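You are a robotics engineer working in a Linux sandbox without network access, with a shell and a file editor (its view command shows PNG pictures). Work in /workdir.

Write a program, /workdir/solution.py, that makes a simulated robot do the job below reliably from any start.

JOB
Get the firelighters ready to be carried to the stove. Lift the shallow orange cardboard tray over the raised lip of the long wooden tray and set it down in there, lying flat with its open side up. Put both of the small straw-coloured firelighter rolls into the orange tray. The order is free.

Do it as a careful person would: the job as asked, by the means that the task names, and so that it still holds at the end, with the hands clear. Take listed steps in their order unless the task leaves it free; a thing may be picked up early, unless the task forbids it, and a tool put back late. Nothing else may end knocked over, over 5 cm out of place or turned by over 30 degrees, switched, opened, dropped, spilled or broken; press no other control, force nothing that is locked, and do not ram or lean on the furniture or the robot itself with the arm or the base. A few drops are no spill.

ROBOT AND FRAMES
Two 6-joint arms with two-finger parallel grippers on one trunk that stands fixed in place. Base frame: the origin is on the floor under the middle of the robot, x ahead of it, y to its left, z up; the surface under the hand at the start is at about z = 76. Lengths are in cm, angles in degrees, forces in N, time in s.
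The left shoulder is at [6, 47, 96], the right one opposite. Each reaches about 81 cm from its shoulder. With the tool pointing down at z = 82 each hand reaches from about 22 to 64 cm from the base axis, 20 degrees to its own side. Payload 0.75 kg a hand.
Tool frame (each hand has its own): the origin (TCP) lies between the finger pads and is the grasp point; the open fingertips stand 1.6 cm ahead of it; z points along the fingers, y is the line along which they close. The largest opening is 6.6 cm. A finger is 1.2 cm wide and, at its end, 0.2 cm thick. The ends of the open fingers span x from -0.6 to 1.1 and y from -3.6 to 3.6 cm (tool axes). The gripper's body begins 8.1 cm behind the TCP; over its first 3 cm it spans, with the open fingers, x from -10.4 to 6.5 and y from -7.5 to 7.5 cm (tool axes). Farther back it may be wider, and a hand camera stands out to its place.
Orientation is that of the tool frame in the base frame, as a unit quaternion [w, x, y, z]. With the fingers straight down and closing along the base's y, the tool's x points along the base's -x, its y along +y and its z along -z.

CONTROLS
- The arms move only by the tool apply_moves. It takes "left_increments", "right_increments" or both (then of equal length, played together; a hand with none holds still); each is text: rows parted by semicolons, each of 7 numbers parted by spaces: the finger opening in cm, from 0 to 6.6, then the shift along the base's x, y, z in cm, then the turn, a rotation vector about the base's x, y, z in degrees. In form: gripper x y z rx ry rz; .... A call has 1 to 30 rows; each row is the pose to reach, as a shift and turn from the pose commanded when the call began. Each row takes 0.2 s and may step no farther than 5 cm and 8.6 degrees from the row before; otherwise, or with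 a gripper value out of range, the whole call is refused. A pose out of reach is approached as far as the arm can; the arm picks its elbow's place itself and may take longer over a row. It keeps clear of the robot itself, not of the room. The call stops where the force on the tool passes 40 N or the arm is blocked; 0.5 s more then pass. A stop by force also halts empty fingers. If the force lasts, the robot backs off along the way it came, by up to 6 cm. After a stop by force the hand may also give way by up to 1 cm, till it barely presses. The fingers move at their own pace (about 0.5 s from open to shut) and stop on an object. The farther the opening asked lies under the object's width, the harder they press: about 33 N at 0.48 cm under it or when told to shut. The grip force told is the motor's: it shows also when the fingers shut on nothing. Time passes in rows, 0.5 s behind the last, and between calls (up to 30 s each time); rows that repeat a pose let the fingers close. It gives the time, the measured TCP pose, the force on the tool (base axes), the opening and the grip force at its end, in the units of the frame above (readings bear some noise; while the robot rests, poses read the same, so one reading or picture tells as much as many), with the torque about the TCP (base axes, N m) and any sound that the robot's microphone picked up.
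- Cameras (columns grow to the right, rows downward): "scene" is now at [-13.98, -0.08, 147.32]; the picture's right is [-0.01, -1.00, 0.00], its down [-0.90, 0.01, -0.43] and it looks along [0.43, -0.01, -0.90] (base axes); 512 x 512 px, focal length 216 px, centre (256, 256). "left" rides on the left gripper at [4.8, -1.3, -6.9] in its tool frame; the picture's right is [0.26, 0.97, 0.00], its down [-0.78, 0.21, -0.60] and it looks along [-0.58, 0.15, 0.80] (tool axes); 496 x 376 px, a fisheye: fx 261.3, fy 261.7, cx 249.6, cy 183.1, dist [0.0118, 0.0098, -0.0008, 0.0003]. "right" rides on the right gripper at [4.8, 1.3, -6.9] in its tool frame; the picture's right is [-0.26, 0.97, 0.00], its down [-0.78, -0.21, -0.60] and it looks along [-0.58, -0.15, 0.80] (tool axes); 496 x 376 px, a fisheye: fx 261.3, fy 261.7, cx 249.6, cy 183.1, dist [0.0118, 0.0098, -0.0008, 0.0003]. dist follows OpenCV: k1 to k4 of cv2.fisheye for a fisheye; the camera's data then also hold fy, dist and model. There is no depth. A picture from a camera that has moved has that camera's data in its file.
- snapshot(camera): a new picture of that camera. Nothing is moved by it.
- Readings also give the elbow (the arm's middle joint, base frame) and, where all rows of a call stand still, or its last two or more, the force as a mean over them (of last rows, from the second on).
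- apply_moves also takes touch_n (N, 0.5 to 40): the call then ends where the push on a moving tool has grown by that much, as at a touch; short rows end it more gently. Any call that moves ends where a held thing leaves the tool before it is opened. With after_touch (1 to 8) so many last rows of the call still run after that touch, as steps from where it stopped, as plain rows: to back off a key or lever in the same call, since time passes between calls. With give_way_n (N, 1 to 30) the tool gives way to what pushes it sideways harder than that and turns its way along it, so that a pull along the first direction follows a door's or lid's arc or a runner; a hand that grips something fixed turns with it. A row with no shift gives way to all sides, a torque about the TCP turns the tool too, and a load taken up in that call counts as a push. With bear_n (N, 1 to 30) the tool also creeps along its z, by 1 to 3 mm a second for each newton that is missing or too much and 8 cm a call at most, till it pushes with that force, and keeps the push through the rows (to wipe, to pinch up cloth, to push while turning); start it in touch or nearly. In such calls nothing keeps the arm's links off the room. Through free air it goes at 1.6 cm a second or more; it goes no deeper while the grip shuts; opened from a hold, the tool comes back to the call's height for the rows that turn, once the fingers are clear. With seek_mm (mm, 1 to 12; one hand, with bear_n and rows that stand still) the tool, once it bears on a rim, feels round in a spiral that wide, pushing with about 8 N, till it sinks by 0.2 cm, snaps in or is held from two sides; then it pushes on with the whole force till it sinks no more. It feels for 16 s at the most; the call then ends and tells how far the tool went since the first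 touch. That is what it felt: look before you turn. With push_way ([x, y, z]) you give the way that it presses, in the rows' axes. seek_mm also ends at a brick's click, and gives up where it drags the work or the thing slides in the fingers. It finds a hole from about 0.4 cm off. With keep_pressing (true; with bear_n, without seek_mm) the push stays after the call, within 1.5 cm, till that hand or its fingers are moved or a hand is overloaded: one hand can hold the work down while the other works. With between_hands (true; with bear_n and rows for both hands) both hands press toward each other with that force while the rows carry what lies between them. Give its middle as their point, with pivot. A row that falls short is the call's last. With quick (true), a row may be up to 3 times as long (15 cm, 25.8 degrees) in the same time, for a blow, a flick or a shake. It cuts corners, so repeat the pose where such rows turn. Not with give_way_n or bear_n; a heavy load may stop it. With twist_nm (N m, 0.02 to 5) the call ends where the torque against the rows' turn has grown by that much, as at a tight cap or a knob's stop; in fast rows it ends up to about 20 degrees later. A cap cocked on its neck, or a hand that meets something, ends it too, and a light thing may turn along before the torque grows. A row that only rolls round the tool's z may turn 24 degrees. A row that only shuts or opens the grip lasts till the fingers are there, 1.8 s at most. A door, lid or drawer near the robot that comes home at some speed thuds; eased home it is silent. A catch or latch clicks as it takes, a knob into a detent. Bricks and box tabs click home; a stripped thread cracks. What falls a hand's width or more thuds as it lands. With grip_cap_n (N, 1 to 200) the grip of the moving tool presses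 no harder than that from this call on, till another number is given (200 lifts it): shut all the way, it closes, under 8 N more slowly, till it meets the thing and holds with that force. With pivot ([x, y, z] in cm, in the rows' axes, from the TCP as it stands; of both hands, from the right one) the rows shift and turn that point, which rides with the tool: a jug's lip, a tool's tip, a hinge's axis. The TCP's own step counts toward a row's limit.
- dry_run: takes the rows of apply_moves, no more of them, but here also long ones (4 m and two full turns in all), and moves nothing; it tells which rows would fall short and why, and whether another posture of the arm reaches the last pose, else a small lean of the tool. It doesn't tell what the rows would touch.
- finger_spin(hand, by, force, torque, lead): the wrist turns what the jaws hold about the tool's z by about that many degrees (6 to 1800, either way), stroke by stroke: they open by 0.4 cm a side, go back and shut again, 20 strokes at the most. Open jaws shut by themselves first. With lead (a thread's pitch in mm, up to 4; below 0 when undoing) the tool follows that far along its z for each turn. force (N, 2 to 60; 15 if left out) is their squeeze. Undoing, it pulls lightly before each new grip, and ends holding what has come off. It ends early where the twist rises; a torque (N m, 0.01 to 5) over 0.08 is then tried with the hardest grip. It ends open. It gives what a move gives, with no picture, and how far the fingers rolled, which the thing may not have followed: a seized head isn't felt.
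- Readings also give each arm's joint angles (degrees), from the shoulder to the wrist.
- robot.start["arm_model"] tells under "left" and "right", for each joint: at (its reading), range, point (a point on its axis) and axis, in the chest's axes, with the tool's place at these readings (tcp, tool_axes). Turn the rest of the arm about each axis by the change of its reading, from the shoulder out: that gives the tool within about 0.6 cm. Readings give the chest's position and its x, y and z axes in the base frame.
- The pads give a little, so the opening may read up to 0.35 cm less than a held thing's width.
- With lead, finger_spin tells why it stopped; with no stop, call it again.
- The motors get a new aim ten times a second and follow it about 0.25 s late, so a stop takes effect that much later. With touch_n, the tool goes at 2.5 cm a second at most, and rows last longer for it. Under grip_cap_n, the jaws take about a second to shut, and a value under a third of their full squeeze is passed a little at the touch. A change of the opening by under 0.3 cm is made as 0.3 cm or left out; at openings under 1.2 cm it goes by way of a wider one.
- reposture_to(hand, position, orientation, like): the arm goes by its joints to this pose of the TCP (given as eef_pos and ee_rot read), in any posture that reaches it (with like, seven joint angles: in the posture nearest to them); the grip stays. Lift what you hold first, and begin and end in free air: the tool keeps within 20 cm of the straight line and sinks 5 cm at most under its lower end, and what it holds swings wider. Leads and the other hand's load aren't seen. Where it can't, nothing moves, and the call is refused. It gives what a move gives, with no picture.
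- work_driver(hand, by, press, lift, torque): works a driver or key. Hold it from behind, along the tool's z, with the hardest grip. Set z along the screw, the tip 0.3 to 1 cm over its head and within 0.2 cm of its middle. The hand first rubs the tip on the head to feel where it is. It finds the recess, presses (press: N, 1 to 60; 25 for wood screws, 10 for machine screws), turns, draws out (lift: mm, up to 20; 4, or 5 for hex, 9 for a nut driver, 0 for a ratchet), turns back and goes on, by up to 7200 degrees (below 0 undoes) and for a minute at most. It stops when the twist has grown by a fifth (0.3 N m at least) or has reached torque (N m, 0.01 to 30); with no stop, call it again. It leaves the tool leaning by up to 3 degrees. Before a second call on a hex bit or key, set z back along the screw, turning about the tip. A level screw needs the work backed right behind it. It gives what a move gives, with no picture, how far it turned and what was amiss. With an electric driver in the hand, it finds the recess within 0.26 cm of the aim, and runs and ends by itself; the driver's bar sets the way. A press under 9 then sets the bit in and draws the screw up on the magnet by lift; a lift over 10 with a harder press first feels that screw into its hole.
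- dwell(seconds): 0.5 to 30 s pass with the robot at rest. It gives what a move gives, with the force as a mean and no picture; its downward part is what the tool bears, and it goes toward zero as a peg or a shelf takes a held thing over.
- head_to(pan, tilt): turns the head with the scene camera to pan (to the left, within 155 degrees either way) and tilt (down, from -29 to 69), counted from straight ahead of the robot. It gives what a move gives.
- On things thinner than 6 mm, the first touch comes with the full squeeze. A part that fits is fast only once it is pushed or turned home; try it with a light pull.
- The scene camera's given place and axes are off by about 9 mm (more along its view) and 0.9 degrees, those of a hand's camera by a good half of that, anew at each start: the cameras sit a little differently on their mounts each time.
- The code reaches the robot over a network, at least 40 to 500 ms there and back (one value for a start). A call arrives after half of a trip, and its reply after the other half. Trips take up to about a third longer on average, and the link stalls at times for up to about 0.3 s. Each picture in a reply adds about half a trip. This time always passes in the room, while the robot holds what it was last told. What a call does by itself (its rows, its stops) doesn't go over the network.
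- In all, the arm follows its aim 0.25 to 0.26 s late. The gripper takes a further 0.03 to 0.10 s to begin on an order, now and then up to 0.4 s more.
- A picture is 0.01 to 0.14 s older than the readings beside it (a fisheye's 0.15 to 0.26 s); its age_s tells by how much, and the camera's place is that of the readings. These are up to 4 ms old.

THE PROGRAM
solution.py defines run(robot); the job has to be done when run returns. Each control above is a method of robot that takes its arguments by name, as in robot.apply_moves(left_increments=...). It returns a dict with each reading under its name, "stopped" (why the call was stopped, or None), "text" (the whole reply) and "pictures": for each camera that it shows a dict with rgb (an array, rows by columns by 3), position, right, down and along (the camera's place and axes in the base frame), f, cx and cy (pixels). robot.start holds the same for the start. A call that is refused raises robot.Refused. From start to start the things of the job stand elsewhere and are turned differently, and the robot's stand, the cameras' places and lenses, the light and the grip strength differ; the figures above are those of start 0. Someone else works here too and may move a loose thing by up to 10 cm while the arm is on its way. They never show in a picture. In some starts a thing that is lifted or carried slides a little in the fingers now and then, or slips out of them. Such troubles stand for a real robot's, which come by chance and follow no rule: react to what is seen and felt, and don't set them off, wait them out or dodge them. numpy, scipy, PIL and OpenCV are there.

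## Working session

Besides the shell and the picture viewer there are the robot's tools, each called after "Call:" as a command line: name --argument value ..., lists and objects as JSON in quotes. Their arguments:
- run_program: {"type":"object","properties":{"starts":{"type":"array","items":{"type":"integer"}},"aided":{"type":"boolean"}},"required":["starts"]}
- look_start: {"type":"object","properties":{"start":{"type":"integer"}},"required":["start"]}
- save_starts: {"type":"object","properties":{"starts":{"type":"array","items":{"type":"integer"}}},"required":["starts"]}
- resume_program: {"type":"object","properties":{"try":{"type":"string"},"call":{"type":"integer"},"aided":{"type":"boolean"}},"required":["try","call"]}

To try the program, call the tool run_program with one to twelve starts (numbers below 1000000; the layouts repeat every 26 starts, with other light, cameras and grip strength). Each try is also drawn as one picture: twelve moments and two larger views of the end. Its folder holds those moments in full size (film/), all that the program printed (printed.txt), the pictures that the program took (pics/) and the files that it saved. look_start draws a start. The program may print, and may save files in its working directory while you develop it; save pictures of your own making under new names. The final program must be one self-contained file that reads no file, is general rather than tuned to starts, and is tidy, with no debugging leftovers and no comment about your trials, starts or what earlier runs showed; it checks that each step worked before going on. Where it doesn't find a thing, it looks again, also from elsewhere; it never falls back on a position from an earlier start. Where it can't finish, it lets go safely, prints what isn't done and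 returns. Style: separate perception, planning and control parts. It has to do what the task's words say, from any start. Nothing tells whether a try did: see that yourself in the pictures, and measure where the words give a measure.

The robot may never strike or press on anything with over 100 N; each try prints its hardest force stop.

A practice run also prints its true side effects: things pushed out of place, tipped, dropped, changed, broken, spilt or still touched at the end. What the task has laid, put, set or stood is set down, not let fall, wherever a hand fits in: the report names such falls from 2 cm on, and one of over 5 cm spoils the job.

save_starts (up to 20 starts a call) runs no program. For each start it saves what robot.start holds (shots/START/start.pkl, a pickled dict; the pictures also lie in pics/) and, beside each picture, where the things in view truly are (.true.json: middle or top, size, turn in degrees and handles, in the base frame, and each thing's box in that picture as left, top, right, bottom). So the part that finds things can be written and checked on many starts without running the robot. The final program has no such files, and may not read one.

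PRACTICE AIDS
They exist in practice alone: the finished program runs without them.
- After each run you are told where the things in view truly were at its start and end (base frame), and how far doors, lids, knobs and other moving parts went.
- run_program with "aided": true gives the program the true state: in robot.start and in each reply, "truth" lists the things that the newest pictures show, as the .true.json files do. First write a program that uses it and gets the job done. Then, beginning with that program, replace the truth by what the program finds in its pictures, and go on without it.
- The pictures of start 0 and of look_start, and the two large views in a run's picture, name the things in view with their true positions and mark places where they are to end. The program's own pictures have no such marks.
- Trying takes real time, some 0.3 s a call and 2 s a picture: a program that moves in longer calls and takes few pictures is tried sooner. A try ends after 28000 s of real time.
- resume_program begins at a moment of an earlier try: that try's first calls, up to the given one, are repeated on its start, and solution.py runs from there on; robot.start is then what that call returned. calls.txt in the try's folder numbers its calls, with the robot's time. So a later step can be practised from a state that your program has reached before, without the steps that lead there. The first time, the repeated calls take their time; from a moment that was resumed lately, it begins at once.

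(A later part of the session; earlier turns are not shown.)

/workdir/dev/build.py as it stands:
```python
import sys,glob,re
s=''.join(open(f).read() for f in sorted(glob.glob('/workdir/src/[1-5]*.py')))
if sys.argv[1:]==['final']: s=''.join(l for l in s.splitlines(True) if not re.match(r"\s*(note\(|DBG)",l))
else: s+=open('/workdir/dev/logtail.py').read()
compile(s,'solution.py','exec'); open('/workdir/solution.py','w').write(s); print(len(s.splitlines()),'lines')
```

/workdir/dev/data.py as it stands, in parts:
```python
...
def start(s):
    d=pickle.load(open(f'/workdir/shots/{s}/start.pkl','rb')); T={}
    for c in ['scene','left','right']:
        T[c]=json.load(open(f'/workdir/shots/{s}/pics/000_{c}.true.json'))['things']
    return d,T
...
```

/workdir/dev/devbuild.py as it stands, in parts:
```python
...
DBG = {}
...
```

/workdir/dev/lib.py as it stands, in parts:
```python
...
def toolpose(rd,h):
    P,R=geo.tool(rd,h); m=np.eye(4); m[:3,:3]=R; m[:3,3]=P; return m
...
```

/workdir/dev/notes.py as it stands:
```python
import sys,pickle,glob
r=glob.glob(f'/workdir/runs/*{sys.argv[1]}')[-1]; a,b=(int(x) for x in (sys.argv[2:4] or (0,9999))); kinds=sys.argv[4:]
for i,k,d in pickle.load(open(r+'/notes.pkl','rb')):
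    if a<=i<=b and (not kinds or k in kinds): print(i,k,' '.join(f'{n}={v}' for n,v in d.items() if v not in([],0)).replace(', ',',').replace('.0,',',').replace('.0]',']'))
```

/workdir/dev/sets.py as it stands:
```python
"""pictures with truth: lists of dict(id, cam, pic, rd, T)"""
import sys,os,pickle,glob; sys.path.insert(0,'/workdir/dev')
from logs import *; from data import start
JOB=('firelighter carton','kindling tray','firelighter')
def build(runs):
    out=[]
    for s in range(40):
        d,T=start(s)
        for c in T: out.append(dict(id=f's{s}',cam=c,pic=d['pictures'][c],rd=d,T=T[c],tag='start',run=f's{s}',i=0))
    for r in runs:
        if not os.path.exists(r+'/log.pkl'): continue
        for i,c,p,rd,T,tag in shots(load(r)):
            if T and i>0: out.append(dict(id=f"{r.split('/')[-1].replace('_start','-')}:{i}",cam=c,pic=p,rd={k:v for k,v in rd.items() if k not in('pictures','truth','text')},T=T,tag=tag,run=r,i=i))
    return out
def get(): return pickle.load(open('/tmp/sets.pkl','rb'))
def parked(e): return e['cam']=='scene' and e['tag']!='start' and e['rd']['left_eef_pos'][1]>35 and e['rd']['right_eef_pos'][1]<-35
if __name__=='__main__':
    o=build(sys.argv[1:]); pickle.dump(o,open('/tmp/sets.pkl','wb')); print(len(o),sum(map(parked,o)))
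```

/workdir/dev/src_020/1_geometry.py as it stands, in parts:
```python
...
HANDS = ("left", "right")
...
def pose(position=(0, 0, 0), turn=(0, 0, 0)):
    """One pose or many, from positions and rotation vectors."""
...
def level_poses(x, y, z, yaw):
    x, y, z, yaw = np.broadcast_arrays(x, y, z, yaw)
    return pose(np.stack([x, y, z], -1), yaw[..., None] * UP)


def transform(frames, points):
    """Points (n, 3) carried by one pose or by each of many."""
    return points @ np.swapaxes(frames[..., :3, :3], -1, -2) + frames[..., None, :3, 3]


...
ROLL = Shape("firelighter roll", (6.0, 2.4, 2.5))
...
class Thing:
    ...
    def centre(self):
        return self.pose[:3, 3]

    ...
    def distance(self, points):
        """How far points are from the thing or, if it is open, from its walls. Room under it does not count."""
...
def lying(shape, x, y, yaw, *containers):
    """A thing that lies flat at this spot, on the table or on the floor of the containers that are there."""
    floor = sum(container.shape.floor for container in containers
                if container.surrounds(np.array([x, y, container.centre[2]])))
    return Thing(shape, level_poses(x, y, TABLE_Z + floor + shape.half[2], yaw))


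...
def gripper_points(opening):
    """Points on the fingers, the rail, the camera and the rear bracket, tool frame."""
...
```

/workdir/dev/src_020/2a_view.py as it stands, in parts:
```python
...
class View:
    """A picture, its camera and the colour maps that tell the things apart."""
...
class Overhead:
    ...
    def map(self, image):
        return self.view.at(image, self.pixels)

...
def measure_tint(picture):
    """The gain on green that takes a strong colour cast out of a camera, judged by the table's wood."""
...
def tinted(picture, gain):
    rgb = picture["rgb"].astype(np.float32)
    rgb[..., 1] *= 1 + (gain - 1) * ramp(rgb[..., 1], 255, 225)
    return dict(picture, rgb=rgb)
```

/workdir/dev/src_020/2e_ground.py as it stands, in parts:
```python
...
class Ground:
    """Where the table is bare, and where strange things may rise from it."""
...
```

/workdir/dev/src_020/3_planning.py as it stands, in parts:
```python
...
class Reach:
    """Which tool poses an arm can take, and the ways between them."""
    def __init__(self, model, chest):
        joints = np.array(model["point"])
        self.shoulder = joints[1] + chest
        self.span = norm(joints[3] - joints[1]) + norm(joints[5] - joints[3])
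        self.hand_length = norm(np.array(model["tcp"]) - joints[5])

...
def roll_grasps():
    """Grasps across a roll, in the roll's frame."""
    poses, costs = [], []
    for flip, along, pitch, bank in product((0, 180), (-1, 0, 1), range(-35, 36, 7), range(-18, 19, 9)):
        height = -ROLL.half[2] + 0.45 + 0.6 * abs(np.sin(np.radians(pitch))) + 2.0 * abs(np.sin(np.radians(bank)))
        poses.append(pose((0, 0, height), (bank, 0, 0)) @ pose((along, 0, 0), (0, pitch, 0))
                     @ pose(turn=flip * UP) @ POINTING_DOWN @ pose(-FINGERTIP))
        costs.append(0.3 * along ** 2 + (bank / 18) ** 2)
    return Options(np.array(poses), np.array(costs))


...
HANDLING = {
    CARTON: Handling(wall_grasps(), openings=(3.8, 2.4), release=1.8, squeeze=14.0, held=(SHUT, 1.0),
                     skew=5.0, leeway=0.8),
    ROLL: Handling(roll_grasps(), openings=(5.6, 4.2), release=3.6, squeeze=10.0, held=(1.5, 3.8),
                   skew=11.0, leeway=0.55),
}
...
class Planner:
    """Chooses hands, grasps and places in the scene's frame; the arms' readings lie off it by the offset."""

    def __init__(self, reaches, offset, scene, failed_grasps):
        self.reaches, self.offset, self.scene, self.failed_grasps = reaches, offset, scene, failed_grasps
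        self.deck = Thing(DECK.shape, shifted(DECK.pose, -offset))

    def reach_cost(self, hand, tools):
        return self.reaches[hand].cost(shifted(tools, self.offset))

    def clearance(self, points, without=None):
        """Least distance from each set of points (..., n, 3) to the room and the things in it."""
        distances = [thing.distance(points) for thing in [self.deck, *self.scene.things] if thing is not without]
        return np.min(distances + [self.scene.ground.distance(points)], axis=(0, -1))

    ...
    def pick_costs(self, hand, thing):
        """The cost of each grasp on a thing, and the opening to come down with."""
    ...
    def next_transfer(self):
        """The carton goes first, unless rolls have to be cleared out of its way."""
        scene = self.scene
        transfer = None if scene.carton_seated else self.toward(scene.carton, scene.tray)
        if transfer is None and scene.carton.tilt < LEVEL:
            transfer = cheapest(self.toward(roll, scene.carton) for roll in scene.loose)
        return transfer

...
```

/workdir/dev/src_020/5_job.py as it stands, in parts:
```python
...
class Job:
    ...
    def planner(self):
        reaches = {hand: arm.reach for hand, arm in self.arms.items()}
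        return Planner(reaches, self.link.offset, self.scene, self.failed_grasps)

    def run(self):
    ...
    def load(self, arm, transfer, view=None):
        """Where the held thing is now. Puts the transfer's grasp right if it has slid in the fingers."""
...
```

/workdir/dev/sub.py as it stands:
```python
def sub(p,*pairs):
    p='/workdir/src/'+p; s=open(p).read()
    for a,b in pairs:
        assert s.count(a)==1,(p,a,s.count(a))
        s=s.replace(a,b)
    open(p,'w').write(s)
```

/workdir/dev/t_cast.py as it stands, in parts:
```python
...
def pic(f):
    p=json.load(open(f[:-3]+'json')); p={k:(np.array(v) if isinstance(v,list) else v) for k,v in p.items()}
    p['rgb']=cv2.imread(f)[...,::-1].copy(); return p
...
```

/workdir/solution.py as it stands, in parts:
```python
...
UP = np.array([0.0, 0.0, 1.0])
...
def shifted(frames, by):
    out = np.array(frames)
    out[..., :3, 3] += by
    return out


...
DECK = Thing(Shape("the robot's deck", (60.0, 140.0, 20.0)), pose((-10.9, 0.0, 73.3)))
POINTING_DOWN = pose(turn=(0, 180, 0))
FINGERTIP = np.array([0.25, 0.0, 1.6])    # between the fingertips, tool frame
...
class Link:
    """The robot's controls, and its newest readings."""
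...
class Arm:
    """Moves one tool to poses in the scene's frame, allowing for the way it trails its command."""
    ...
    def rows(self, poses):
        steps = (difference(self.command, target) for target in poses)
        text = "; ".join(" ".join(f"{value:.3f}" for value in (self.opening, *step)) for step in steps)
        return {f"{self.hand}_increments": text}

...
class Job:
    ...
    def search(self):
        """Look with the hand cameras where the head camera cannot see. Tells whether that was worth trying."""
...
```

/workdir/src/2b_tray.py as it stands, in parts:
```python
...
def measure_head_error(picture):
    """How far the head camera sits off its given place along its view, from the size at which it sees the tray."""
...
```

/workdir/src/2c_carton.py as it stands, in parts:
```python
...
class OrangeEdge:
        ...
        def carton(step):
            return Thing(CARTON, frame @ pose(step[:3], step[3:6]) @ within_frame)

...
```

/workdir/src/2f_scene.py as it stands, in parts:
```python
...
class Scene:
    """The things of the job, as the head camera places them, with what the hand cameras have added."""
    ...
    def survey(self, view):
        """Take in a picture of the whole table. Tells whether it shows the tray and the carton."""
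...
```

View /workdir/v/a.png

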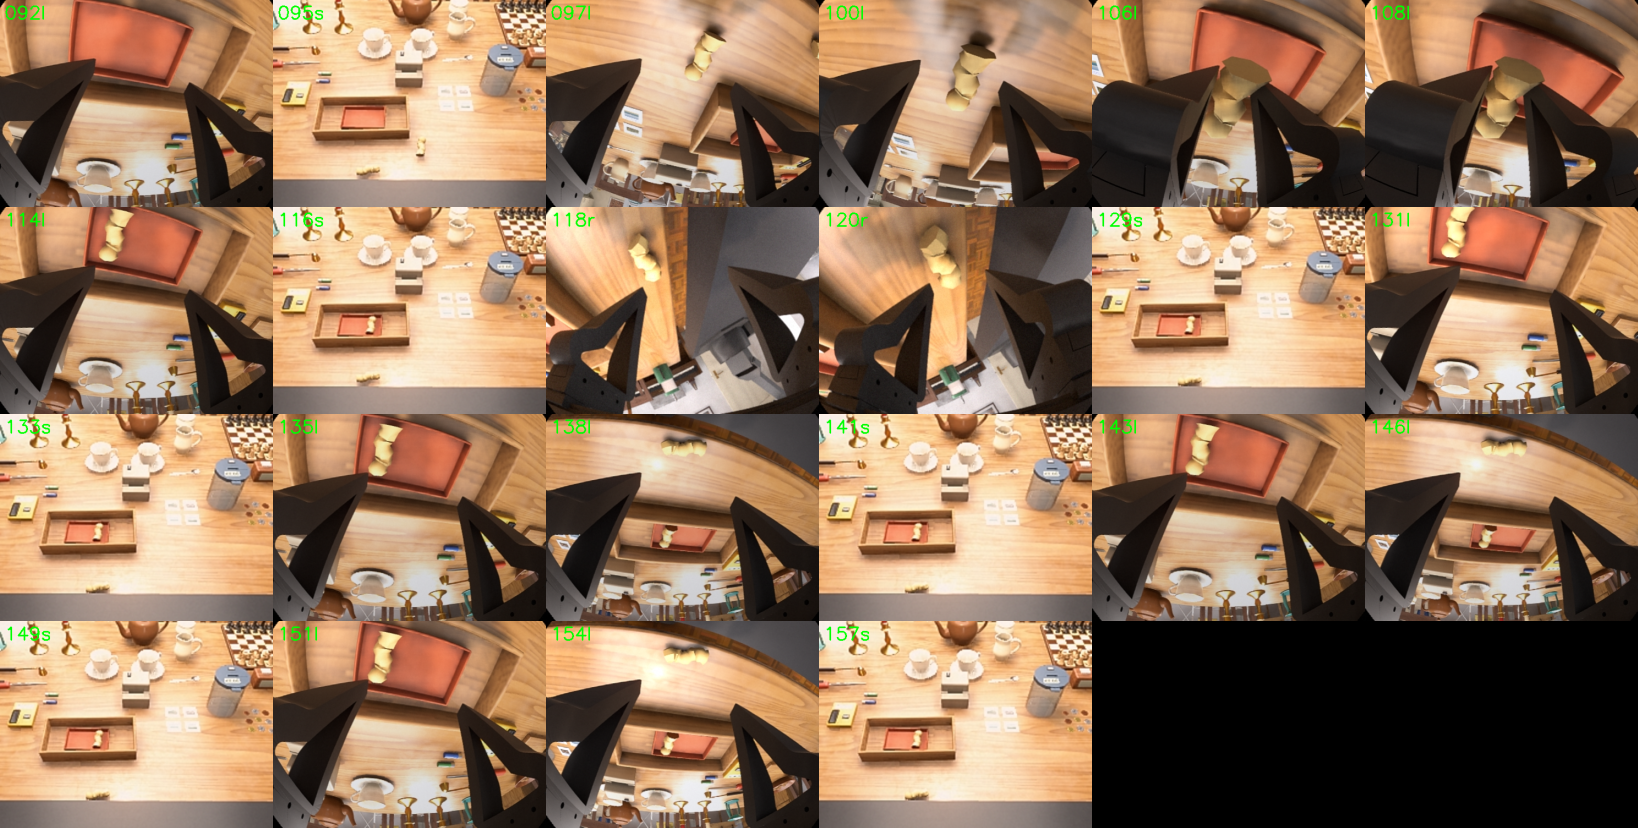

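```bash
cd /workdir && grep -n "DECK" src/*.py; sed -n '/^def finger_section/,$p' src/1_geometry.py; cat src/2e_ground.py; cd dev; cat > t_edge.py <<'E'
from t_cast import *
import pickle
st=pickle.load(open('/workdir/shots/71/start.pkl','rb'))
reaches={h:Reach(st['arm_model'][h],np.array(st['chest position'])) for h in HANDS}
r='/workdir/runs/022_start68/pics/'; tint=measure_tint(pic(r+'000_scene.png')); e=measure_head_error(tinted(pic(r+'005_scene.png'),tint))
for i in (116,157):
    sc=Scene(); sc.packed=[]; v=View(tinted(pic(r+f'{i}_scene.png'),tint),(0,0,e)); sc.survey(v)
    sc.packed=[Thing(ROLL,sc.carton.pose@level_poses(-3,0,0.6,90))]
    print(i,e,sc.tray.centre,sc.carton.centre,[(x.centre,round(x.yaw)) for x in sc.loose],DBG['spots'])
    off=np.array([*(np.array([42.3,16.0])-sc.carton.centre[:2]),0]); print('offset',off)
    for dx in (1,0.5,0,-0.5,-1,-1.5):
        x,y=((23.8,12.0) if i==116 else (22.7,11.2)); roll=lying(ROLL,x+dx-off[0],y-off[1],-74,sc.tray); sc.loose=[roll]; sc.ground=Ground(v,sc.things)
        P=Planner(reaches,off,sc,[]); tools=roll.pose@HANDLING[ROLL].grasps.poses; out=[]
        for h in HANDS:
            ok=np.isfinite(P.reach_cost(h,tools)); pts=transform(tools[ok],gripper_points(4.2))
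            out.append((h,ok.sum(),'deck',round(P.deck.distance(pts).min(-1).max(),2),'ground',round(sc.ground.distance(pts).min(-1).max(),2),'all',round(P.clearance(pts,roll).max(),2),'cost',round(P.pick_costs(h,roll)[0].min(),1)))
        t=P.next_transfer(); print(dx,*[' '.join(map(str,o)) for o in out],t and (t.hand,round(t.cost,1),t.container is not None),sep=' | ')
E
python t_edge.py
```

```text
src/1_geometry.py:177:DECK = Thing(Shape("the robot's deck", (60.0, 140.0, 20.0)), pose((-10.9, 0.0, 73.3)))
src/2a_view.py:189:        lower = ndimage.binary_closing(self.dark() | self.covered_by(DECK, 0.0), np.ones((7, 1)), border_value=1)
src/3_planning.py:159:        self.deck = Thing(DECK.shape, shifted(DECK.pose, -offset))
def finger_section(opening, side, back):
    """Points round one of the wedge-shaped fingers, so far back from its tip; tool frame."""
    share = min(back / 6.0, 1.0)
    across = np.linspace(-0.5 - 2.0 * share, 0.8 + 1.6 * share, 2 + int(2.5 * share))
    inner, outer = opening / 2, opening / 2 + min(0.25 + 0.42 * back, 2.6)
    return np.array([(x, side * y, FINGERTIP[2] - back) for x in across for y in (inner, outer)])


def gripper_points(opening):
    """Points on the fingers, the rail, the camera and the rear bracket, tool frame."""
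    fingers = [finger_section(opening, side, back)[slice(None) if back < 3 else slice(1, None, 2)]
               for side in (-1, 1) for back in np.arange(0.0, 9.7, 0.8)]
    rail = rectangle(3.5, 7.5, -8.1, 1.5)
    camera = rectangle(1.3, 2.4, -5.9, 1.5) + (5.2, 0, 0)
    bracket = rectangle(3.4, 2.5, -8.1, 1.8) + (-7.0, 0, 0)
    return np.concatenate([*fingers, rail, camera, bracket])


# ======================================================================================
# Perception: free table, and other things that stand on it
# ======================================================================================

class Ground:
    """Where the table is bare, and where strange things may rise from it."""
    CELL = 0.5
    HEIGHTS = 26        # layers of 1 cm
    HEADROOM = 3        # a thing's lit top is not part of its dark side

    def __init__(self, view, things):
        top = Overhead(view, Area(WORK_MIDDLE + (6, 0, 0), np.add(WORK_HALF, (8, 8)), self.CELL))
        self.origin = top.points[0, 0]
        ours = np.any([top.covered_by(thing, 1.6) for thing in things], axis=0)
        off_table = top.off_table()

        warmth = top.map(view.warmth)
        strange = top.busy() | top.dark() | (smoothed(warmth, 3.0) - warmth > 0.06)
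        plain = ~ndimage.binary_opening(strange, np.ones((2, 2)))
        self.bare = ndimage.distance_transform_edt((plain | ours) & ~off_table) * self.CELL

        sides = ndimage.binary_opening(top.dark() & ~ours & ~grown(off_table, 3), np.ones((6, 6)))
        sides = ndimage.binary_closing(sides, np.ones((19, 3)))
        standing, layers = sides, []
        for height in range(self.HEIGHTS):
            rays = top.points + max(height - self.HEADROOM, 0) * UP - view.eye
            behind = view.eye + rays * (TABLE_Z - view.eye[2]) / rays[..., 2:]
            standing = standing & (self.look_up(sides.astype(float), behind) > 0.5)
            layers.append(ndimage.maximum_filter1d(standing, 17, axis=0, origin=8, mode="constant"))
        solid = np.stack(layers, -1)
        DBG['heights']=solid.sum(-1); DBG['top']=top
        self.space = (ndimage.distance_transform_edt(~solid, (self.CELL, self.CELL, 1.0)) if solid.any()
                      else np.full(solid.shape, 99.0))

    def look_up(self, grid, points):
        where = (points - self.origin) / (self.CELL, self.CELL, 1.0)
        return ndimage.map_coordinates(grid, np.moveaxis(where, -1, 0)[:grid.ndim], order=1, mode="nearest")

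    def room(self, points):
        """How much bare table there is round these points."""
        return self.look_up(self.bare, points)

    def distance(self, points):
        """How far points are from the tall strange things."""
        return self.look_up(self.space, points)
116 1.5 [44.9 15.7 78.5] [44.97 16.56 77.81] [(array([26.  , 12.4 , 77.25]), 105)] [(np.float64(0.936), array([26., 12.])), (np.float64(0.1), array([68., 32.])), (np.float64(0.041), array([59., 39.])), (np.float64(0.036), array([54., 41.]))]
offset [-2.67 -0.56  0.  ]
1 | left 128 deck 3.33 ground 32.3 all 2.83 cost 1.1 | right 109 deck 3.78 ground 28.84 all 2.42 cost 2.3 | ('left', np.float64(2.8), True)
0.5 | left 127 deck 2.83 ground 32.76 all 2.55 cost 1.7 | right 112 deck 3.3 ground 29.32 all 1.96 cost 2.5 | ('left', np.float64(3.4), True)
0 | left 127 deck 2.33 ground 33.23 all 2.13 cost 2.1 | right 115 deck 2.8 ground 29.81 all 1.66 cost 3.1 | ('left', np.float64(4.1), True)
-0.5 | left 126 deck 1.83 ground 33.69 all 1.83 cost 2.7 | right 116 deck 2.3 ground 30.29 all 1.32 cost 3.6 | ('left', np.float64(4.8), True)
-1 | left 125 deck 1.33 ground 34.16 all 1.33 cost 3.4 | right 119 deck 1.8 ground 30.78 all 1.49 cost 4.6 | ('left', np.float64(5.4), True)
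-1.5 | left 125 deck 0.84 ground 34.62 all 0.84 cost 4.3 | right 120 deck 1.3 ground 31.27 all 1.3 cost 5.1 | ('left', np.float64(6.4), True)
157 1.5 [44.9  15.55 78.5 ] [45.04 16.57 77.81] [(array([24.8 , 11.2 , 77.25]), 105)] [(np.float64(0.979), array([25., 11.])), (np.float64(0.095), array([68., 32.])), (np.float64(0.035), array([54., 41.])), (np.float64(0.031), array([57., 41.]))]
offset [-2.74 -0.57  0.  ]
1 | left 127 deck 2.23 ground 33.44 all 2.03 cost 2.2 | right 126 deck 2.7 ground 29.86 all 1.56 cost 3.0 | ('left', np.float64(4.2), True)
0.5 | left 127 deck 1.73 ground 33.83 all 1.73 cost 2.9 | right 128 deck 2.2 ground 30.59 all 1.51 cost 3.6 | ('left', np.float64(4.9), True)
0 | left 127 deck 1.23 ground 34.21 all 1.23 cost 3.5 | right 129 deck 1.7 ground 31.08 all 1.43 cost 4.7 | ('left', np.float64(5.6), True)
-0.5 | left 125 deck 0.74 ground 34.6 all 0.74 cost 4.5 | right 130 deck 1.2 ground 31.56 all 1.2 cost 5.1 | ('left', np.float64(6.7), True)
-1 | left 124 deck 0.26 ground 35.0 all 0.26 cost inf | right 133 deck 0.7 ground 32.05 all 0.7 cost 6.3 | ('right', np.float64(11.2), False)
-1.5 | left 122 deck 0.0 ground 35.39 all 0.0 cost inf | right 131 deck 0.2 ground 32.31 all 0.2 cost inf | None
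```

```bash
cd /workdir && cp solution.py dev/final_022.py && python dev/build.py && grep -rl "dry_run" dev runs/*/solution.py 2>/dev/null | head -5; grep -h -B1 -A3 "DECK = " src/1_geometry.py; python - <<'E'
import sys,glob,collections,re; sys.path.insert(0,'dev')
import pickle
c=collections.Counter()
for f in glob.glob('runs/*/log.pkl'):
    for e in pickle.load(open(f,'rb')):
        t=e[2].get('text','') if isinstance(e[2],dict) else ''
        for l in t.splitlines():
            if re.search('own body|itself|clear of|short|blocked',l): c[re.sub(r'[-\d.]+','#',l)[:200]]+=1
for k,v in c.most_common(8): print(v,k)
E
```

```text
1896 lines
runs/004_start1/solution.py
runs/005_start0/solution.py
runs/005_start3/solution.py
runs/005_start6/solution.py
runs/005_start7/solution.py

DECK = Thing(Shape("the robot's deck", (60.0, 140.0, 20.0)), pose((-10.9, 0.0, 73.3)))

POINTING_DOWN = pose(turn=(0, 180, 0))
FINGERTIP = np.array([0.25, 0.0, 1.6])    # between the fingertips, tool frame
10 right hand out of reach, approached as far as the arm can: row # (row #: the arm is stretched; short by # cm and # degrees)
6 right hand out of reach, approached as far as the arm can: row # (row #: joint # at its end (# is at the shoulder); short by # cm and # degrees)
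6 left hand out of reach, approached as far as the arm can: row # (row #: joint # at its end (# is at the shoulder); short by # cm and # degrees)
6 left hand out of reach, approached as far as the arm can: row # (row #: the arm is stretched; short by # cm and # degrees)
1 right hand would fall short: row # (row #: the arm would meet the robot's body; short by # cm and # degrees; no clear posture reaches the last pose from here)
1 left hand would fall short: row #, #, #, #, # (row #: joint # at its end (# is at the shoulder); short by # cm and # degrees; another posture of the arm reaches the last pose)
```

Call:
resume_program --try "022_start68" --call 106 --aided true

```text
start 68: the program ran to its end; ended at 312 s after 44 calls; force stops 0; side effects: none; picture: runs/023_start68/film.png
truly, at the start (base frame, cm): firelighter carton middle [39.4, -14.9, 77.0], turned -62.0 degrees; kindling tray middle [42.6, 15.0, 78.5], turned 92.0 degrees; firelighter middle [31.8, -3.8, 77.3], turned -3.0 degrees; firelighter middle [23.8, 12.0, 77.3], turned -75.0 degrees; photo slide middle [50.0, -20.0, 76.1], turned -89.0 degrees; photo slide middle [50.0, -13.5, 76.1], turned -90.0 degrees; money jar lid middle [59.9, -32.0, 89.8], turned to -0.0 degrees (shut 0.0, open 110.0); money jar zero button middle [63.0, -32.0, 90.9], slid to -0.0 (shut 0.0, open 0.2); photo slide middle [57.0, -20.0, 76.1], turned -87.0 degrees; photo slide middle [57.0, -13.5, 76.1], turned -92.0 degrees; counting money jar middle [60.5, -32.0, 83.0], turned -90.0 degrees; coin middle [49.0, -41.0, 76.1], turned -30.0 degrees; coin middle [53.0, -41.0, 76.1], turned -30.0 degrees; coin middle [49.5, -44.6, 76.1], turned -30.0 degrees; slide viewer middle [64.3,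 0.0, 80.2], turned 90.0 degrees; coin middle [57.1, -41.0, 76.1], turned -30.0 degrees
truly, at the end (base frame, cm): firelighter carton middle [42.3, 16.0, 77.8], turned 89.0 degrees; kindling tray middle [42.6, 15.0, 78.5], turned 92.0 degrees; firelighter middle [41.7, 12.4, 78.5], turned -1.0 degrees; firelighter middle [22.7, 11.2, 77.3], turned -74.0 degrees; tin of metal polish middle [31.0, -59.0, 77.1], turned -90.0 degrees; coin middle [49.0, -41.0, 76.1], turned -30.0 degrees; coin middle [49.5, -44.6, 76.1], turned -30.0 degrees; coin middle [48.5, -48.2, 76.1], turned -30.0 degrees; battery tester middle [54.0, 40.0, 77.3], turned -90.0 degrees; money jar lid middle [59.9, -32.0, 89.8], turned to -0.0 degrees (shut 0.0, open 110.0); coin middle [53.0, -41.0, 76.1], turned -30.0 degrees; coin middle [53.8, -44.6, 76.1], turned -30.0 degrees; money jar zero button middle [63.0, -32.0, 90.9], slid to -0.0 (shut 0.0, open 0.2); coin middle [52.9, -48.2, 76.1], turned -30.0 degrees; photo slide middle [50.0, -20.0, 76.1], turned -89.0 degrees; counting money jar middle [60.5, -32.0, 83.0], turned -90.0 degrees
truly, parts that move: money jar lid turns from 0 (shut) to 110 (open) degrees: -0 at the start, -0 to -0 on the way, -0 at the end; money jar zero button slides from 0 (shut) to 2 (open) mm: -0 at the start, -0 to -0 on the way, -0 at the end; slide viewer switch turns from 0 (shut) to 24 (open) degrees: -0 at the start, -0 to -0 on the way, -0 at the end; music box lid turns from 0 (shut) to 95 (open) degrees: -0 at the start, -0 to -0 on the way, -0 at the end; battery tester button slides from 0 (shut) to 2 (open) mm: -0 at the start, -0 to -0 on the way, -0 at the end
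Looking again: the firelighter roll needs another grasp
Not done: 1 of the rolls not in the orange tray
```

```bash
cd /workdir && cp dev/final_022.py solution.py; python dev/notes.py 023_start68 0 22 | cut -c1-260; python - <<'E'
import sys,glob; sys.path.insert(0,'dev')
import pickle,numpy as np
for f in glob.glob('runs/*/log.pkl'):
    L=pickle.load(open(f,'rb'))
    for i,e in enumerate(L):
        t=e[2].get('text','') if isinstance(e[2],dict) else ''
        if "robot's body" in t: print(f,i,str(e[1])[:300],t[:300], L[i-1][2].get('right_eef_pos'))
E
```

```text
2 survey offset=[0,0] tray=([44.9,15.7,78.5],-88,0) carton=([45,16.6,77.8],89,0) loose=[([24.8,11.2,77.2],105,0)] tsc=[0.78,0.78] cc=[3.6,48.2] spots=[(0.951,[25,11]),(0.117,[68,31]),(0.027,[54,41]),(0.018,[53,-24])]
4 survey offset=[0,0] tray=([44.6,15.3,78.5],-89,0) carton=([44.9,16.3,77.8],88,0) loose=[([24.8,11.2,77.2],105,0)] tsc=[0.79,0.58] cc=[4.9,47.8] spots=[(1,[25,11]),(0.081,[68,31]),(0.06,[54,38]),(0.027,[54,-22])]
6 survey offset=[0,0] tray=([44.8,16.1,78.5],-89,0) carton=([44.9,17.2,77.8],88,0) loose=[([24.8,12,77.2],105,0)] tsc=[0.8,0.56] cc=[2.2,50.6] spots=[(0.999,[25,12]),(0.16,[68,32]),(0.056,[53,40]),(0.024,[52,-23])]
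8 survey offset=[0,0] tray=([45,15.1,78.5],-88,0) carton=([45.3,16.1,77.8],90,0) loose=[([24.8,10.8,77.2],105,0)] tsc=[0.76,0.37] cc=[1.7,48] spots=[(0.99,[25,11]),(0.138,[68,31]),(0.085,[57,37]),(0.049,[59,39])]
8 plan offset=[0,0] hand=left thing=firelighter roll at=([24.8,10.8,77.2],105,0) to=([45.2,13.2,78.4],180,0) into=orange tray cost=2.0 opening=5.6 lean=11
10 roll offset=[0,0] seen=([21.3,9.7,77.2],103,0) was=([24.8,10.8,77.2],105,0) f=[([21.3,9.7],[1,0.18,7,2.22,1,1,1,0.14,0.33,0])]
14 survey offset=[-3.5,-1.1] tray=([44.9,15.5,78.5],-89,0) carton=([45,16.6,77.8],88,0) loose=[([24.8,10.8,77.2],103,0)] tsc=[0.79,0.56] cc=[6.3,49.7] spots=[(0.968,[25,11]),(0.2,[68,32]),(0.025,[58,41]),(0.015,[53,-24])]
16 survey offset=[-3.5,-1.1] tray=([44.8,15.3,78.5],-89,0) carton=([44.9,16.3,77.8],89,0) loose=[([24.8,10.8,77.2],103,0)] tsc=[0.8,0.59] cc=[3.1,43.7] spots=[(1,[25,11]),(0.114,[68,31]),(0.026,[54,-23]),(0.019,[56,30])]
18 survey offset=[-3.5,-1.1] tray=([44.8,16.2,78.5],-89,0) carton=([44.8,17.1,77.8],87,0) loose=[([24.8,10.8,77.2],103,0)] tsc=[0.79,0.61] cc=[2.7,49.3] spots=[(1,[25,12]),(0.159,[68,33]),(0.042,[58,40]),(0.023,[53,41])]
20 survey offset=[-3.5,-1.1] tray=([45,15.2,78.5],-88,0) carton=([45.3,16.1,77.8],90,0) loose=[([24.8,10.8,77.2],103,0)] tsc=[0.77,0.57] cc=[1.5,49.2] spots=[(0.986,[25,11]),(0.132,[68,31]),(0.039,[57,30]),(0.036,[58,41])]
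22 carton offset=[-3.5,-1.1] seen=([44.7,16.1,78.1],90,4) was=([45.3,16.1,77.8],90,0) fit=[1.3,1,4]
22 inspect offset=[-4,-1.2] tray=([45,15.2,78.5],-88,0) carton=([45.3,16.1,77.8],90,0) packed=[([45,12.6,78.4],176,0)] f=[([45,12.6],[1,0.33,6.77,2.28,1,1,1,0.16,0.24,0.49])]
runs/004_start1/log.pkl 4 {'right_increments': '6.6 -15.73 5.78 -25.66 0 0 0'} right hand would fall short: row 1 (row 1: the arm would meet the robot's body; short by 5.3 cm and 0.0 degrees; no clear posture reaches the last pose from here) None
```

```bash
cd /workdir && cp dev/final_022.py solution.py && cat >> solution.py <<'E'


def run(robot):
    link = Link(robot)
    for hand, turn in (("left", 0), ("right", 0)):
        arm = Arm(link, hand)
        for opening, bank in ((4.2, 0), (4.2, 18), (4.2, 27), (3.4, 18)):
            arm.opening = opening
            out = []
            for x in np.arange(25, 18.9, -0.5):
                height = 0.45 + 2.0 * np.sin(np.radians(bank))
                heading = 90 if hand == "left" else -90
                tool = pose((x, 0, 76 + height), (0, bank, 0)) @ pose(turn=-heading * UP) @ POINTING_DOWN @ pose(-FINGERTIP)
                text = robot.dry_run(**arm.rows([shifted(tool, 14 * UP), tool]))["text"]
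                deck = DECK.distance(transform(tool, gripper_points(opening))).min()
                out.append(f"{x}:{deck:.1f}")
                if "short" in text:
                    out.append(text[:150])
                    break
            print(hand, opening, bank, out[-3:])
E
```

```text
(no output)
```

Call:
run_program --starts '[68]' --aided true

```text
start 68: the program ran to its end; ended at 25 s after 57 calls; force stops 0; side effects: none; picture: runs/024_start68/film.png
truly, at the start (base frame, cm): firelighter carton middle [39.4, -14.9, 77.0], turned -62.0 degrees; kindling tray middle [42.6, 15.0, 78.5], turned 92.0 degrees; firelighter middle [31.8, -3.8, 77.3], turned -3.0 degrees; firelighter middle [23.8, 12.0, 77.3], turned -75.0 degrees; photo slide middle [50.0, -20.0, 76.1], turned -89.0 degrees; photo slide middle [50.0, -13.5, 76.1], turned -90.0 degrees; money jar lid middle [59.9, -32.0, 89.8], turned to -0.0 degrees (shut 0.0, open 110.0); money jar zero button middle [63.0, -32.0, 90.9], slid to -0.0 (shut 0.0, open 0.2); photo slide middle [57.0, -20.0, 76.1], turned -87.0 degrees; photo slide middle [57.0, -13.5, 76.1], turned -92.0 degrees; counting money jar middle [60.5, -32.0, 83.0], turned -90.0 degrees; coin middle [49.0, -41.0, 76.1], turned -30.0 degrees; coin middle [53.0, -41.0, 76.1], turned -30.0 degrees; coin middle [49.5, -44.6, 76.1], turned -30.0 degrees; slide viewer middle [64.3, 0.0, 80.2], turned 90.0 degrees; coin middle [57.1, -41.0, 76.1], turned -30.0 degrees
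truly, at the end (base frame, cm): firelighter carton middle [39.4, -14.9, 77.0], turned -62.0 degrees; kindling tray middle [42.6, 15.0, 78.5], turned 92.0 degrees; firelighter middle [31.8, -3.8, 77.3], turned -3.0 degrees; firelighter middle [23.8, 12.0, 77.3], turned -75.0 degrees; photo slide middle [50.0, -20.0, 76.1], turned -89.0 degrees; photo slide middle [50.0, -13.5, 76.1], turned -90.0 degrees; money jar lid middle [59.9, -32.0, 89.8], turned to -0.0 degrees (shut 0.0, open 110.0); money jar zero button middle [63.0, -32.0, 90.9], slid to -0.0 (shut 0.0, open 0.2); photo slide middle [57.0, -20.0, 76.1], turned -87.0 degrees; photo slide middle [57.0, -13.5, 76.1], turned -92.0 degrees; counting money jar middle [60.5, -32.0, 83.0], turned -90.0 degrees; coin middle [49.0, -41.0, 76.1], turned -30.0 degrees; coin middle [53.0, -41.0, 76.1], turned -30.0 degrees; coin middle [49.5, -44.6, 76.1], turned -30.0 degrees; slide viewer middle [64.3, 0.0, 80.2], turned 90.0 degrees; coin middle [57.1, -41.0, 76.1], turned -30.0 degrees
truly, parts that move: money jar lid turns from 0 (shut) to 110 (open) degrees: -0 at the start, -0 to -0 on the way, -0 at the end; money jar zero button slides from 0 (shut) to 2 (open) mm: -0 at the start, -0 to -0 on the way, -0 at the end
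left 4.2 0 ['23.5:0.0', '23.0:0.0', "left hand would fall short: row 2 (row 2: the arm would meet the robot's body; short by 1.6 cm and 0.0 degrees; no clear posture reaches the last pose"]
left 4.2 18 ['21.5:0.0', '21.0:0.0', "left hand would fall short: row 2 (row 2: the arm would meet the robot's body; short by 4.3 cm and 0.0 degrees; no clear posture reaches the last pose"]
left 4.2 27 ['21.0:0.0', '20.5:0.0', "left hand would fall short: row 2 (row 2: the arm would meet the robot's body; short by 3.6 cm and 0.0 degrees; no clear posture reaches the last pose"]
left 3.4 18 ['21.5:0.1', '21.0:0.0', "left hand would fall short: row 2 (row 2: the arm would meet the robot's body; short by 4.3 cm and 0.0 degrees; no clear posture reaches the last pose"]
right 4.2 0 ['23.5:0.0', '23.0:0.0', "right hand would fall short: row 2 (row 2: the arm would meet the robot's body; short by 1.7 cm and 0.0 degrees; no clear posture reaches the last pos"]
right 4.2 18 ['21.5:0.0', '21.0:0.0', "right hand would fall short: row 2 (row 2: the arm would meet the robot's body; short by 4.4 cm and 0.0 degrees; no clear posture reaches the last pos"]
right 4.2 27 ['25.0:3.8', 'right hand would fall short: row 1 (row 1: the arm would meet the other arm; short by 0.4 cm and 2.0 degrees; another posture of the arm reaches the l']
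right 3.4 18 ['21.5:0.1', '21.0:0.0', "right hand would fall short: row 2 (row 2: the arm would meet the robot's body; short by 4.4 cm and 0.0 degrees; no clear posture reaches the last pos"]
```

```bash
cd /workdir && PYTHONPATH=dev python - <<'E'
from sub import sub
sub('3_planning.py',
("range(-35, 36, 7), range(-18, 19, 9)):","range(-35, 36, 7), (-24, -17, -9, 0, 9, 17, 24)):"),
("+ 2.0 * abs(np.sin(np.radians(bank)))","+ 1.5 * abs(np.sin(np.radians(bank)))"),
("""    def __init__(self, reaches, offset, scene, failed_grasps):
        self.reaches, self.offset, self.scene, self.failed_grasps = reaches, offset, scene, failed_grasps
        self.deck = Thing(DECK.shape, shifted(DECK.pose, -offset))
""","""    def __init__(self, reaches, offset, scene, failed_grasps, deck_leeway):
        self.reaches, self.offset, self.scene, self.failed_grasps = reaches, offset, scene, failed_grasps
        self.deck = Thing(DECK.shape, shifted(DECK.pose, -offset - (deck_leeway, 0, 0)))
"""))
sub('5_job.py',
("""        return Planner(reaches, self.link.offset, self.scene, self.failed_grasps)
""","""        deck_leeway = 0.7 * self.searches    # if stuck, try closer to the deck: the robot keeps clear of it by itself
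        return Planner(reaches, self.link.offset, self.scene, self.failed_grasps, deck_leeway)
"""))
E
awk 'length>120' src/*.py | grep -v DBG; python dev/build.py
```

```text
1897 lines
```

Call:
resume_program --try "022_start68" --call 106 --aided true

```text
start 68: the program ran to its end; ended at 422 s after 94 calls; force stops 0; side effects: none; picture: runs/025_start68/film.png
truly, at the start (base frame, cm): firelighter carton middle [39.4, -14.9, 77.0], turned -62.0 degrees; kindling tray middle [42.6, 15.0, 78.5], turned 92.0 degrees; firelighter middle [31.8, -3.8, 77.3], turned -3.0 degrees; firelighter middle [23.8, 12.0, 77.3], turned -75.0 degrees; photo slide middle [50.0, -20.0, 76.1], turned -89.0 degrees; photo slide middle [50.0, -13.5, 76.1], turned -90.0 degrees; money jar lid middle [59.9, -32.0, 89.8], turned to -0.0 degrees (shut 0.0, open 110.0); money jar zero button middle [63.0, -32.0, 90.9], slid to -0.0 (shut 0.0, open 0.2); photo slide middle [57.0, -20.0, 76.1], turned -87.0 degrees; photo slide middle [57.0, -13.5, 76.1], turned -92.0 degrees; counting money jar middle [60.5, -32.0, 83.0], turned -90.0 degrees; coin middle [49.0, -41.0, 76.1], turned -30.0 degrees; coin middle [53.0, -41.0, 76.1], turned -30.0 degrees; coin middle [49.5, -44.6, 76.1], turned -30.0 degrees; slide viewer middle [64.3, 0.0, 80.2], turned 90.0 degrees; coin middle [57.1, -41.0, 76.1], turned -30.0 degrees
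truly, at the end (base frame, cm): firelighter carton middle [42.3, 16.0, 77.8], turned 89.0 degrees; kindling tray middle [42.6, 15.0, 78.5], turned 92.0 degrees; firelighter middle [41.7, 12.4, 78.5], turned -1.0 degrees; firelighter middle [41.2, 19.4, 78.5], turned -179.0 degrees; tin of metal polish middle [31.0, -59.0, 77.1], turned -90.0 degrees; coin middle [49.0, -41.0, 76.1], turned -30.0 degrees; battery tester middle [54.0, 40.0, 77.3], turned -90.0 degrees; coin middle [49.5, -44.6, 76.1], turned -30.0 degrees; coin middle [48.5, -48.2, 76.1], turned -30.0 degrees; money jar lid middle [59.9, -32.0, 89.8], turned to -0.0 degrees (shut 0.0, open 110.0); coin middle [53.0, -41.0, 76.1], turned -30.0 degrees; coin middle [53.8, -44.6, 76.1], turned -30.0 degrees; money jar zero button middle [63.0, -32.0, 90.9], slid to -0.0 (shut 0.0, open 0.2); coin middle [52.9, -48.2, 76.1], turned -30.0 degrees; photo slide middle [50.0, -20.0, 76.1], turned -89.0 degrees; counting money jar middle [60.5, -32.0, 83.0], turned -90.0 degrees
truly, parts that move: money jar lid turns from 0 (shut) to 110 (open) degrees: -0 at the start, -0 to -0 on the way, -0 at the end; money jar zero button slides from 0 (shut) to 2 (open) mm: -0 at the start, -0 to -0 on the way, -0 at the end; battery tester button slides from 0 (shut) to 2 (open) mm: -0 at the start, -0 to -0 on the way, -0 at the end; lantern crank turns from 0 (shut) to 360 (open) degrees: 0 at the start, 0 to 0 on the way, 0 at the end; music box lid turns from 0 (shut) to 95 (open) degrees: -0 at the start, -0 to -0 on the way, -0 at the end; slide viewer switch turns from 0 (shut) to 24 (open) degrees: -0 at the start, -0 to -0 on the way, -0 at the end
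Looking again: the firelighter roll needs another grasp
Looking again: the firelighter roll is not where it was expected
Looking again: the firelighter roll has slipped out of the fingers
Done: the orange tray lies in the wooden tray with both rolls in it.
```

```bash
cd /workdir && python dev/notes.py 025_start68 0 99 plan roll aim settled load over lowered | cut -c1-210; python - <<'E'
import sys,glob; sys.path.insert(0,'dev')
import pickle,numpy as np
L=pickle.load(open('runs/025_start68/log.pkl','rb'))
for i,(n,k,o,tag) in enumerate(L):
    if n=='apply_moves' and ('grasp' in tag or 'carry' in tag or 'come_over' in tag):
        h='left' if 'left_increments' in k else 'right'
        print(i,h[0],tag[-28:],np.round(o[h+'_eef_pos'],1),np.round(o[h+'_contact_force']),o[h+'_finger_gap'],o['stopped'] or '', 'BODY' if 'body' in o['text'] else '')
    for t in (o.get('truth') or []):
        if t['name']=='firelighter' and t['centre'][0]<38 and n=='snapshot' and 'sight' in tag: print('   roll',t['centre'],t['yaw'])
E
```

```text
8 plan offset=[0,0] hand=left thing=firelighter roll at=([24.8,10.8,77.2],105,0) to=([45.2,13.2,78.4],180,0) into=orange tray cost=2.0 opening=5.6 lean=11
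10 roll offset=[0,0] seen=([21.3,9.6,77.2],104,0) was=([24.8,10.8,77.2],105,0) f=[([21.3,9.6],[1,0.19,7.06,2.22,1,1,1,0.14,0.32,0])]
20 plan offset=[-3.5,-1.2] hand=right thing=firelighter roll at=([24.8,10.8,77.2],104,0) to=([29.5,3,77.2],90,0) into=None cost=15.5 opening=4.2 lean=36
22 roll offset=[-3.5,-1.2] seen=None was=([24.8,10.8,77.2],104,0)
32 plan offset=[-3.5,-1.2] hand=right thing=firelighter roll at=([24.8,10.8,77.2],105,0) to=([29.5,3,77.2],90,0) into=None cost=13.1 opening=4.2 lean=36
34 roll offset=[-3.5,-1.2] seen=([26.2,12.4,77.2],102,0) was=([24.8,10.8,77.2],105,0) f=[([26.2,12.4],[0.89,0.13,7.13,1.87,1,0.89,1,0.19,0.11,0.67])]
36 roll offset=[-2.1,0.4] seen=([24.6,10.8,77.2],104,0) was=([24.8,10.8,77.2],102,0) f=[([24.5,11.2],[0.4,0.08,7.96,2.32,1,1,0.4,0.13,0.37,0]),([24.6,10.8],[0.56,0.09,7.86,2.04,1,1,0.56,0.13,0.36,0])]
36 aim offset=[-2.3,0.5] v=[-0.2,0.1,-0,0.3,0.1,1.2]
37 settled offset=[-2.3,0.5] v=-0.3
70 plan offset=[-3.7,-1.6] hand=left thing=firelighter roll at=([23.5,11.3,77.2],105,0) to=([45.2,19.9,78.4],-1,0) into=orange tray cost=10.1 opening=4.2 lean=25
72 roll offset=[-3.7,-1.6] seen=([24.8,10.3,77.2],105,0) was=([23.5,11.3,77.2],105,0) f=[([23.5,11.3],[0.94,0.13,6.86,1.79,1,0.95,1,0.13,0.33,0]),([24.8,10.3],[0.71,0.17,7.26,2.17,1,0.71,1,0.14,0.33,0])]
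74 roll offset=[-2.5,-2.7] seen=([23.7,11.8,77.2],104,0) was=([23.5,11.3,77.2],105,0) f=[([23.7,11.8],[1,0.14,7.38,2.09,1,1,1,0.14,0.35,0.03])]
74 aim offset=[-2.3,-2.2] v=[0.4,0.4,-1.6,-0.1,-0.2,-1.4]
75 settled offset=[-2.3,-2.2] v=0.4
79 load offset=[-2.3,-2.2] load=([44.7,20.1,86.4],-1,1) grasp=[-0.4,-0.6,1.4] rise=0.05
79 over offset=[-4.4,-0.9] v=[-1.8,1.2,-7.9,-0.7,-0.8,1.3]
81 load offset=[-4.4,-0.9] load=([46.4,19.9,81.2],-1,0) grasp=[-1.7,-0.6,1.4] rise=0.17
81 over offset=[-4.1,-0.7] v=[-1.1,0.1,-2.8,-0.3,-0.3,1.8]
83 load offset=[-4.1,-0.7] load=([45.1,20,81.5],1,0) grasp=[-1.7,-0.6,1.4] rise=0.23
83 over offset=[-4.2,-0.7] v=[-0.1,0,-3.1,-0.1,-0.2,-0.3]
84 lowered offset=[-4.2,-0.7] v=0.1
9 l move/come_over/come_down [25.3 11.  87.5] [ 2. -1.  6.] 6.6  
   roll [22.7, 11.2, 77.3] -74.0
21 r move/come_over/come_down [22.1  8.8 88. ] [3. 5. 6.] 6.6  
   roll [22.7, 11.2, 77.3] -74.0
33 r move/come_over/come_down [22.4  6.9 87.2] [2. 2. 6.] 6.6  
   roll [22.7, 11.2, 77.3] -74.0
35 r move/come_over/come_down [23.8  9.8 82.1] [3. 4. 5.] 4.2  
   roll [22.7, 11.2, 77.3] -74.0
37 r move/grasp/settle/come_down [23.4  9.8 78.4] [ -5. -10.   5.] 4.2  
38 r move/grasp/grip [23.4  9.8 78.2] [-2. -5.  4.] 2.99  
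39 r move/bring/carry/rise [23.1  9.5 84. ] [-2. -2. -0.] 0.64 stopped in row 5 (right hand): the held thing left the tool; the commanded pose is now the measured one 
40 r move/bring/carry/rise [23.6 10.2 87.6] [-3. -3. -8.] 0.0  
71 l move/come_over/come_down [20.1 10.9 87.7] [ 1. -0.  6.] 6.6  
   roll [21.9, 10.7, 77.3] -73.0
73 l move/come_over/come_down [21.6  8.4 83.4] [-2.  1.  4.] 4.3  BODY
   roll [21.9, 10.7, 77.3] -73.0
75 l move/grasp/settle/come_down [21.8  8.7 79. ] [ 2. -2. 16.] 4.22  
76 l move/grasp/grip [22.2  8.8 78.6] [ 4. -3. 10.] 2.33  
77 l move/bring/carry/rise [21.5  9.2 86.1] [ 0.  0. -9.] 2.33  
78 l move/bring/carry [42.  17.2 87.7] [-12.  12.   1.] 2.33  
```

```bash
cd /workdir/dev && python - <<'E'
from lib import *
import pickle
R=[]
for f in sorted(glob.glob('/workdir/runs/*/log.pkl')):
    L=pickle.load(open(f,'rb'))
    for i,e in enumerate(L):
        if len(e)<4: continue
        n,k,o,tag=e
        if n=='apply_moves' and k.get('grip_cap_n')==10.0 and i+2<len(L):
            h='left' if 'left_increments' in k else 'right'; T=toolpose(o,h)
            nxt=[x[2] for x in L[i+1:i+3] if h+'_finger_gap' in x[2]]
            R.append((abs(np.degrees(np.arcsin(T[2,1]))),o[h+'_finger_gap'],nxt[-1][h+'_finger_gap'],L[i-1][2].get(h+'_contact_force',[0,0,0])[2],f.split('/')[3]))
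A=np.array([r[:4] for r in R])
for a,b in ((0,5),(5,13),(13,21),(21,40)):
    m=(A[:,0]>=a)&(A[:,0]<b); B=A[m]
    if len(B): print(a,b,len(B),'gap',np.percentile(B[:,1],[0,50,90,100]),'lost',((B[:,2]<1.4)&(B[:,1]>1.5)).sum(),'Fz',np.percentile(B[:,3],[10,50,90]))
for r in R:
    if r[0]>13 or r[2]<1.4: print(np.round(r[:4],1),r[4])
E
```

```text
0 5 48 gap [2.31 2.33 2.34 2.48] lost 0 Fz [3.13 5.4  6.5 ]
5 13 63 gap [0.   2.33 2.35 2.37] lost 1 Fz [0.  5.2 8.9]
13 21 8 gap [2.32 2.4  2.71 2.73] lost 0 Fz [ 4.87  5.4  10.38]
21 40 2 gap [2.33 2.66 2.92 2.99] lost 1 Fz [ 6.33 10.45 14.57]
[9.6 2.2 0.  0. ] 006_start9
[18.   2.3  2.3  4.9] 010_start32
[17.8  2.7  2.3  5.4] 010_start9
[17.9  2.3  2.3  5.4] 010_start9
[18.2  2.5  2.5  5.4] 011_start16
[18.4  2.5  2.5  9.6] 012_start16
[18.2  2.3  2.3 12.2] 015_start33
[18.   2.7  2.3  4.8] 015_start42
[17.7  2.3  2.3  6.7] 018_start1018
[24.3  3.   0.   5.3] 025_start68
[23.9  2.3  2.3 15.6] 025_start68
```

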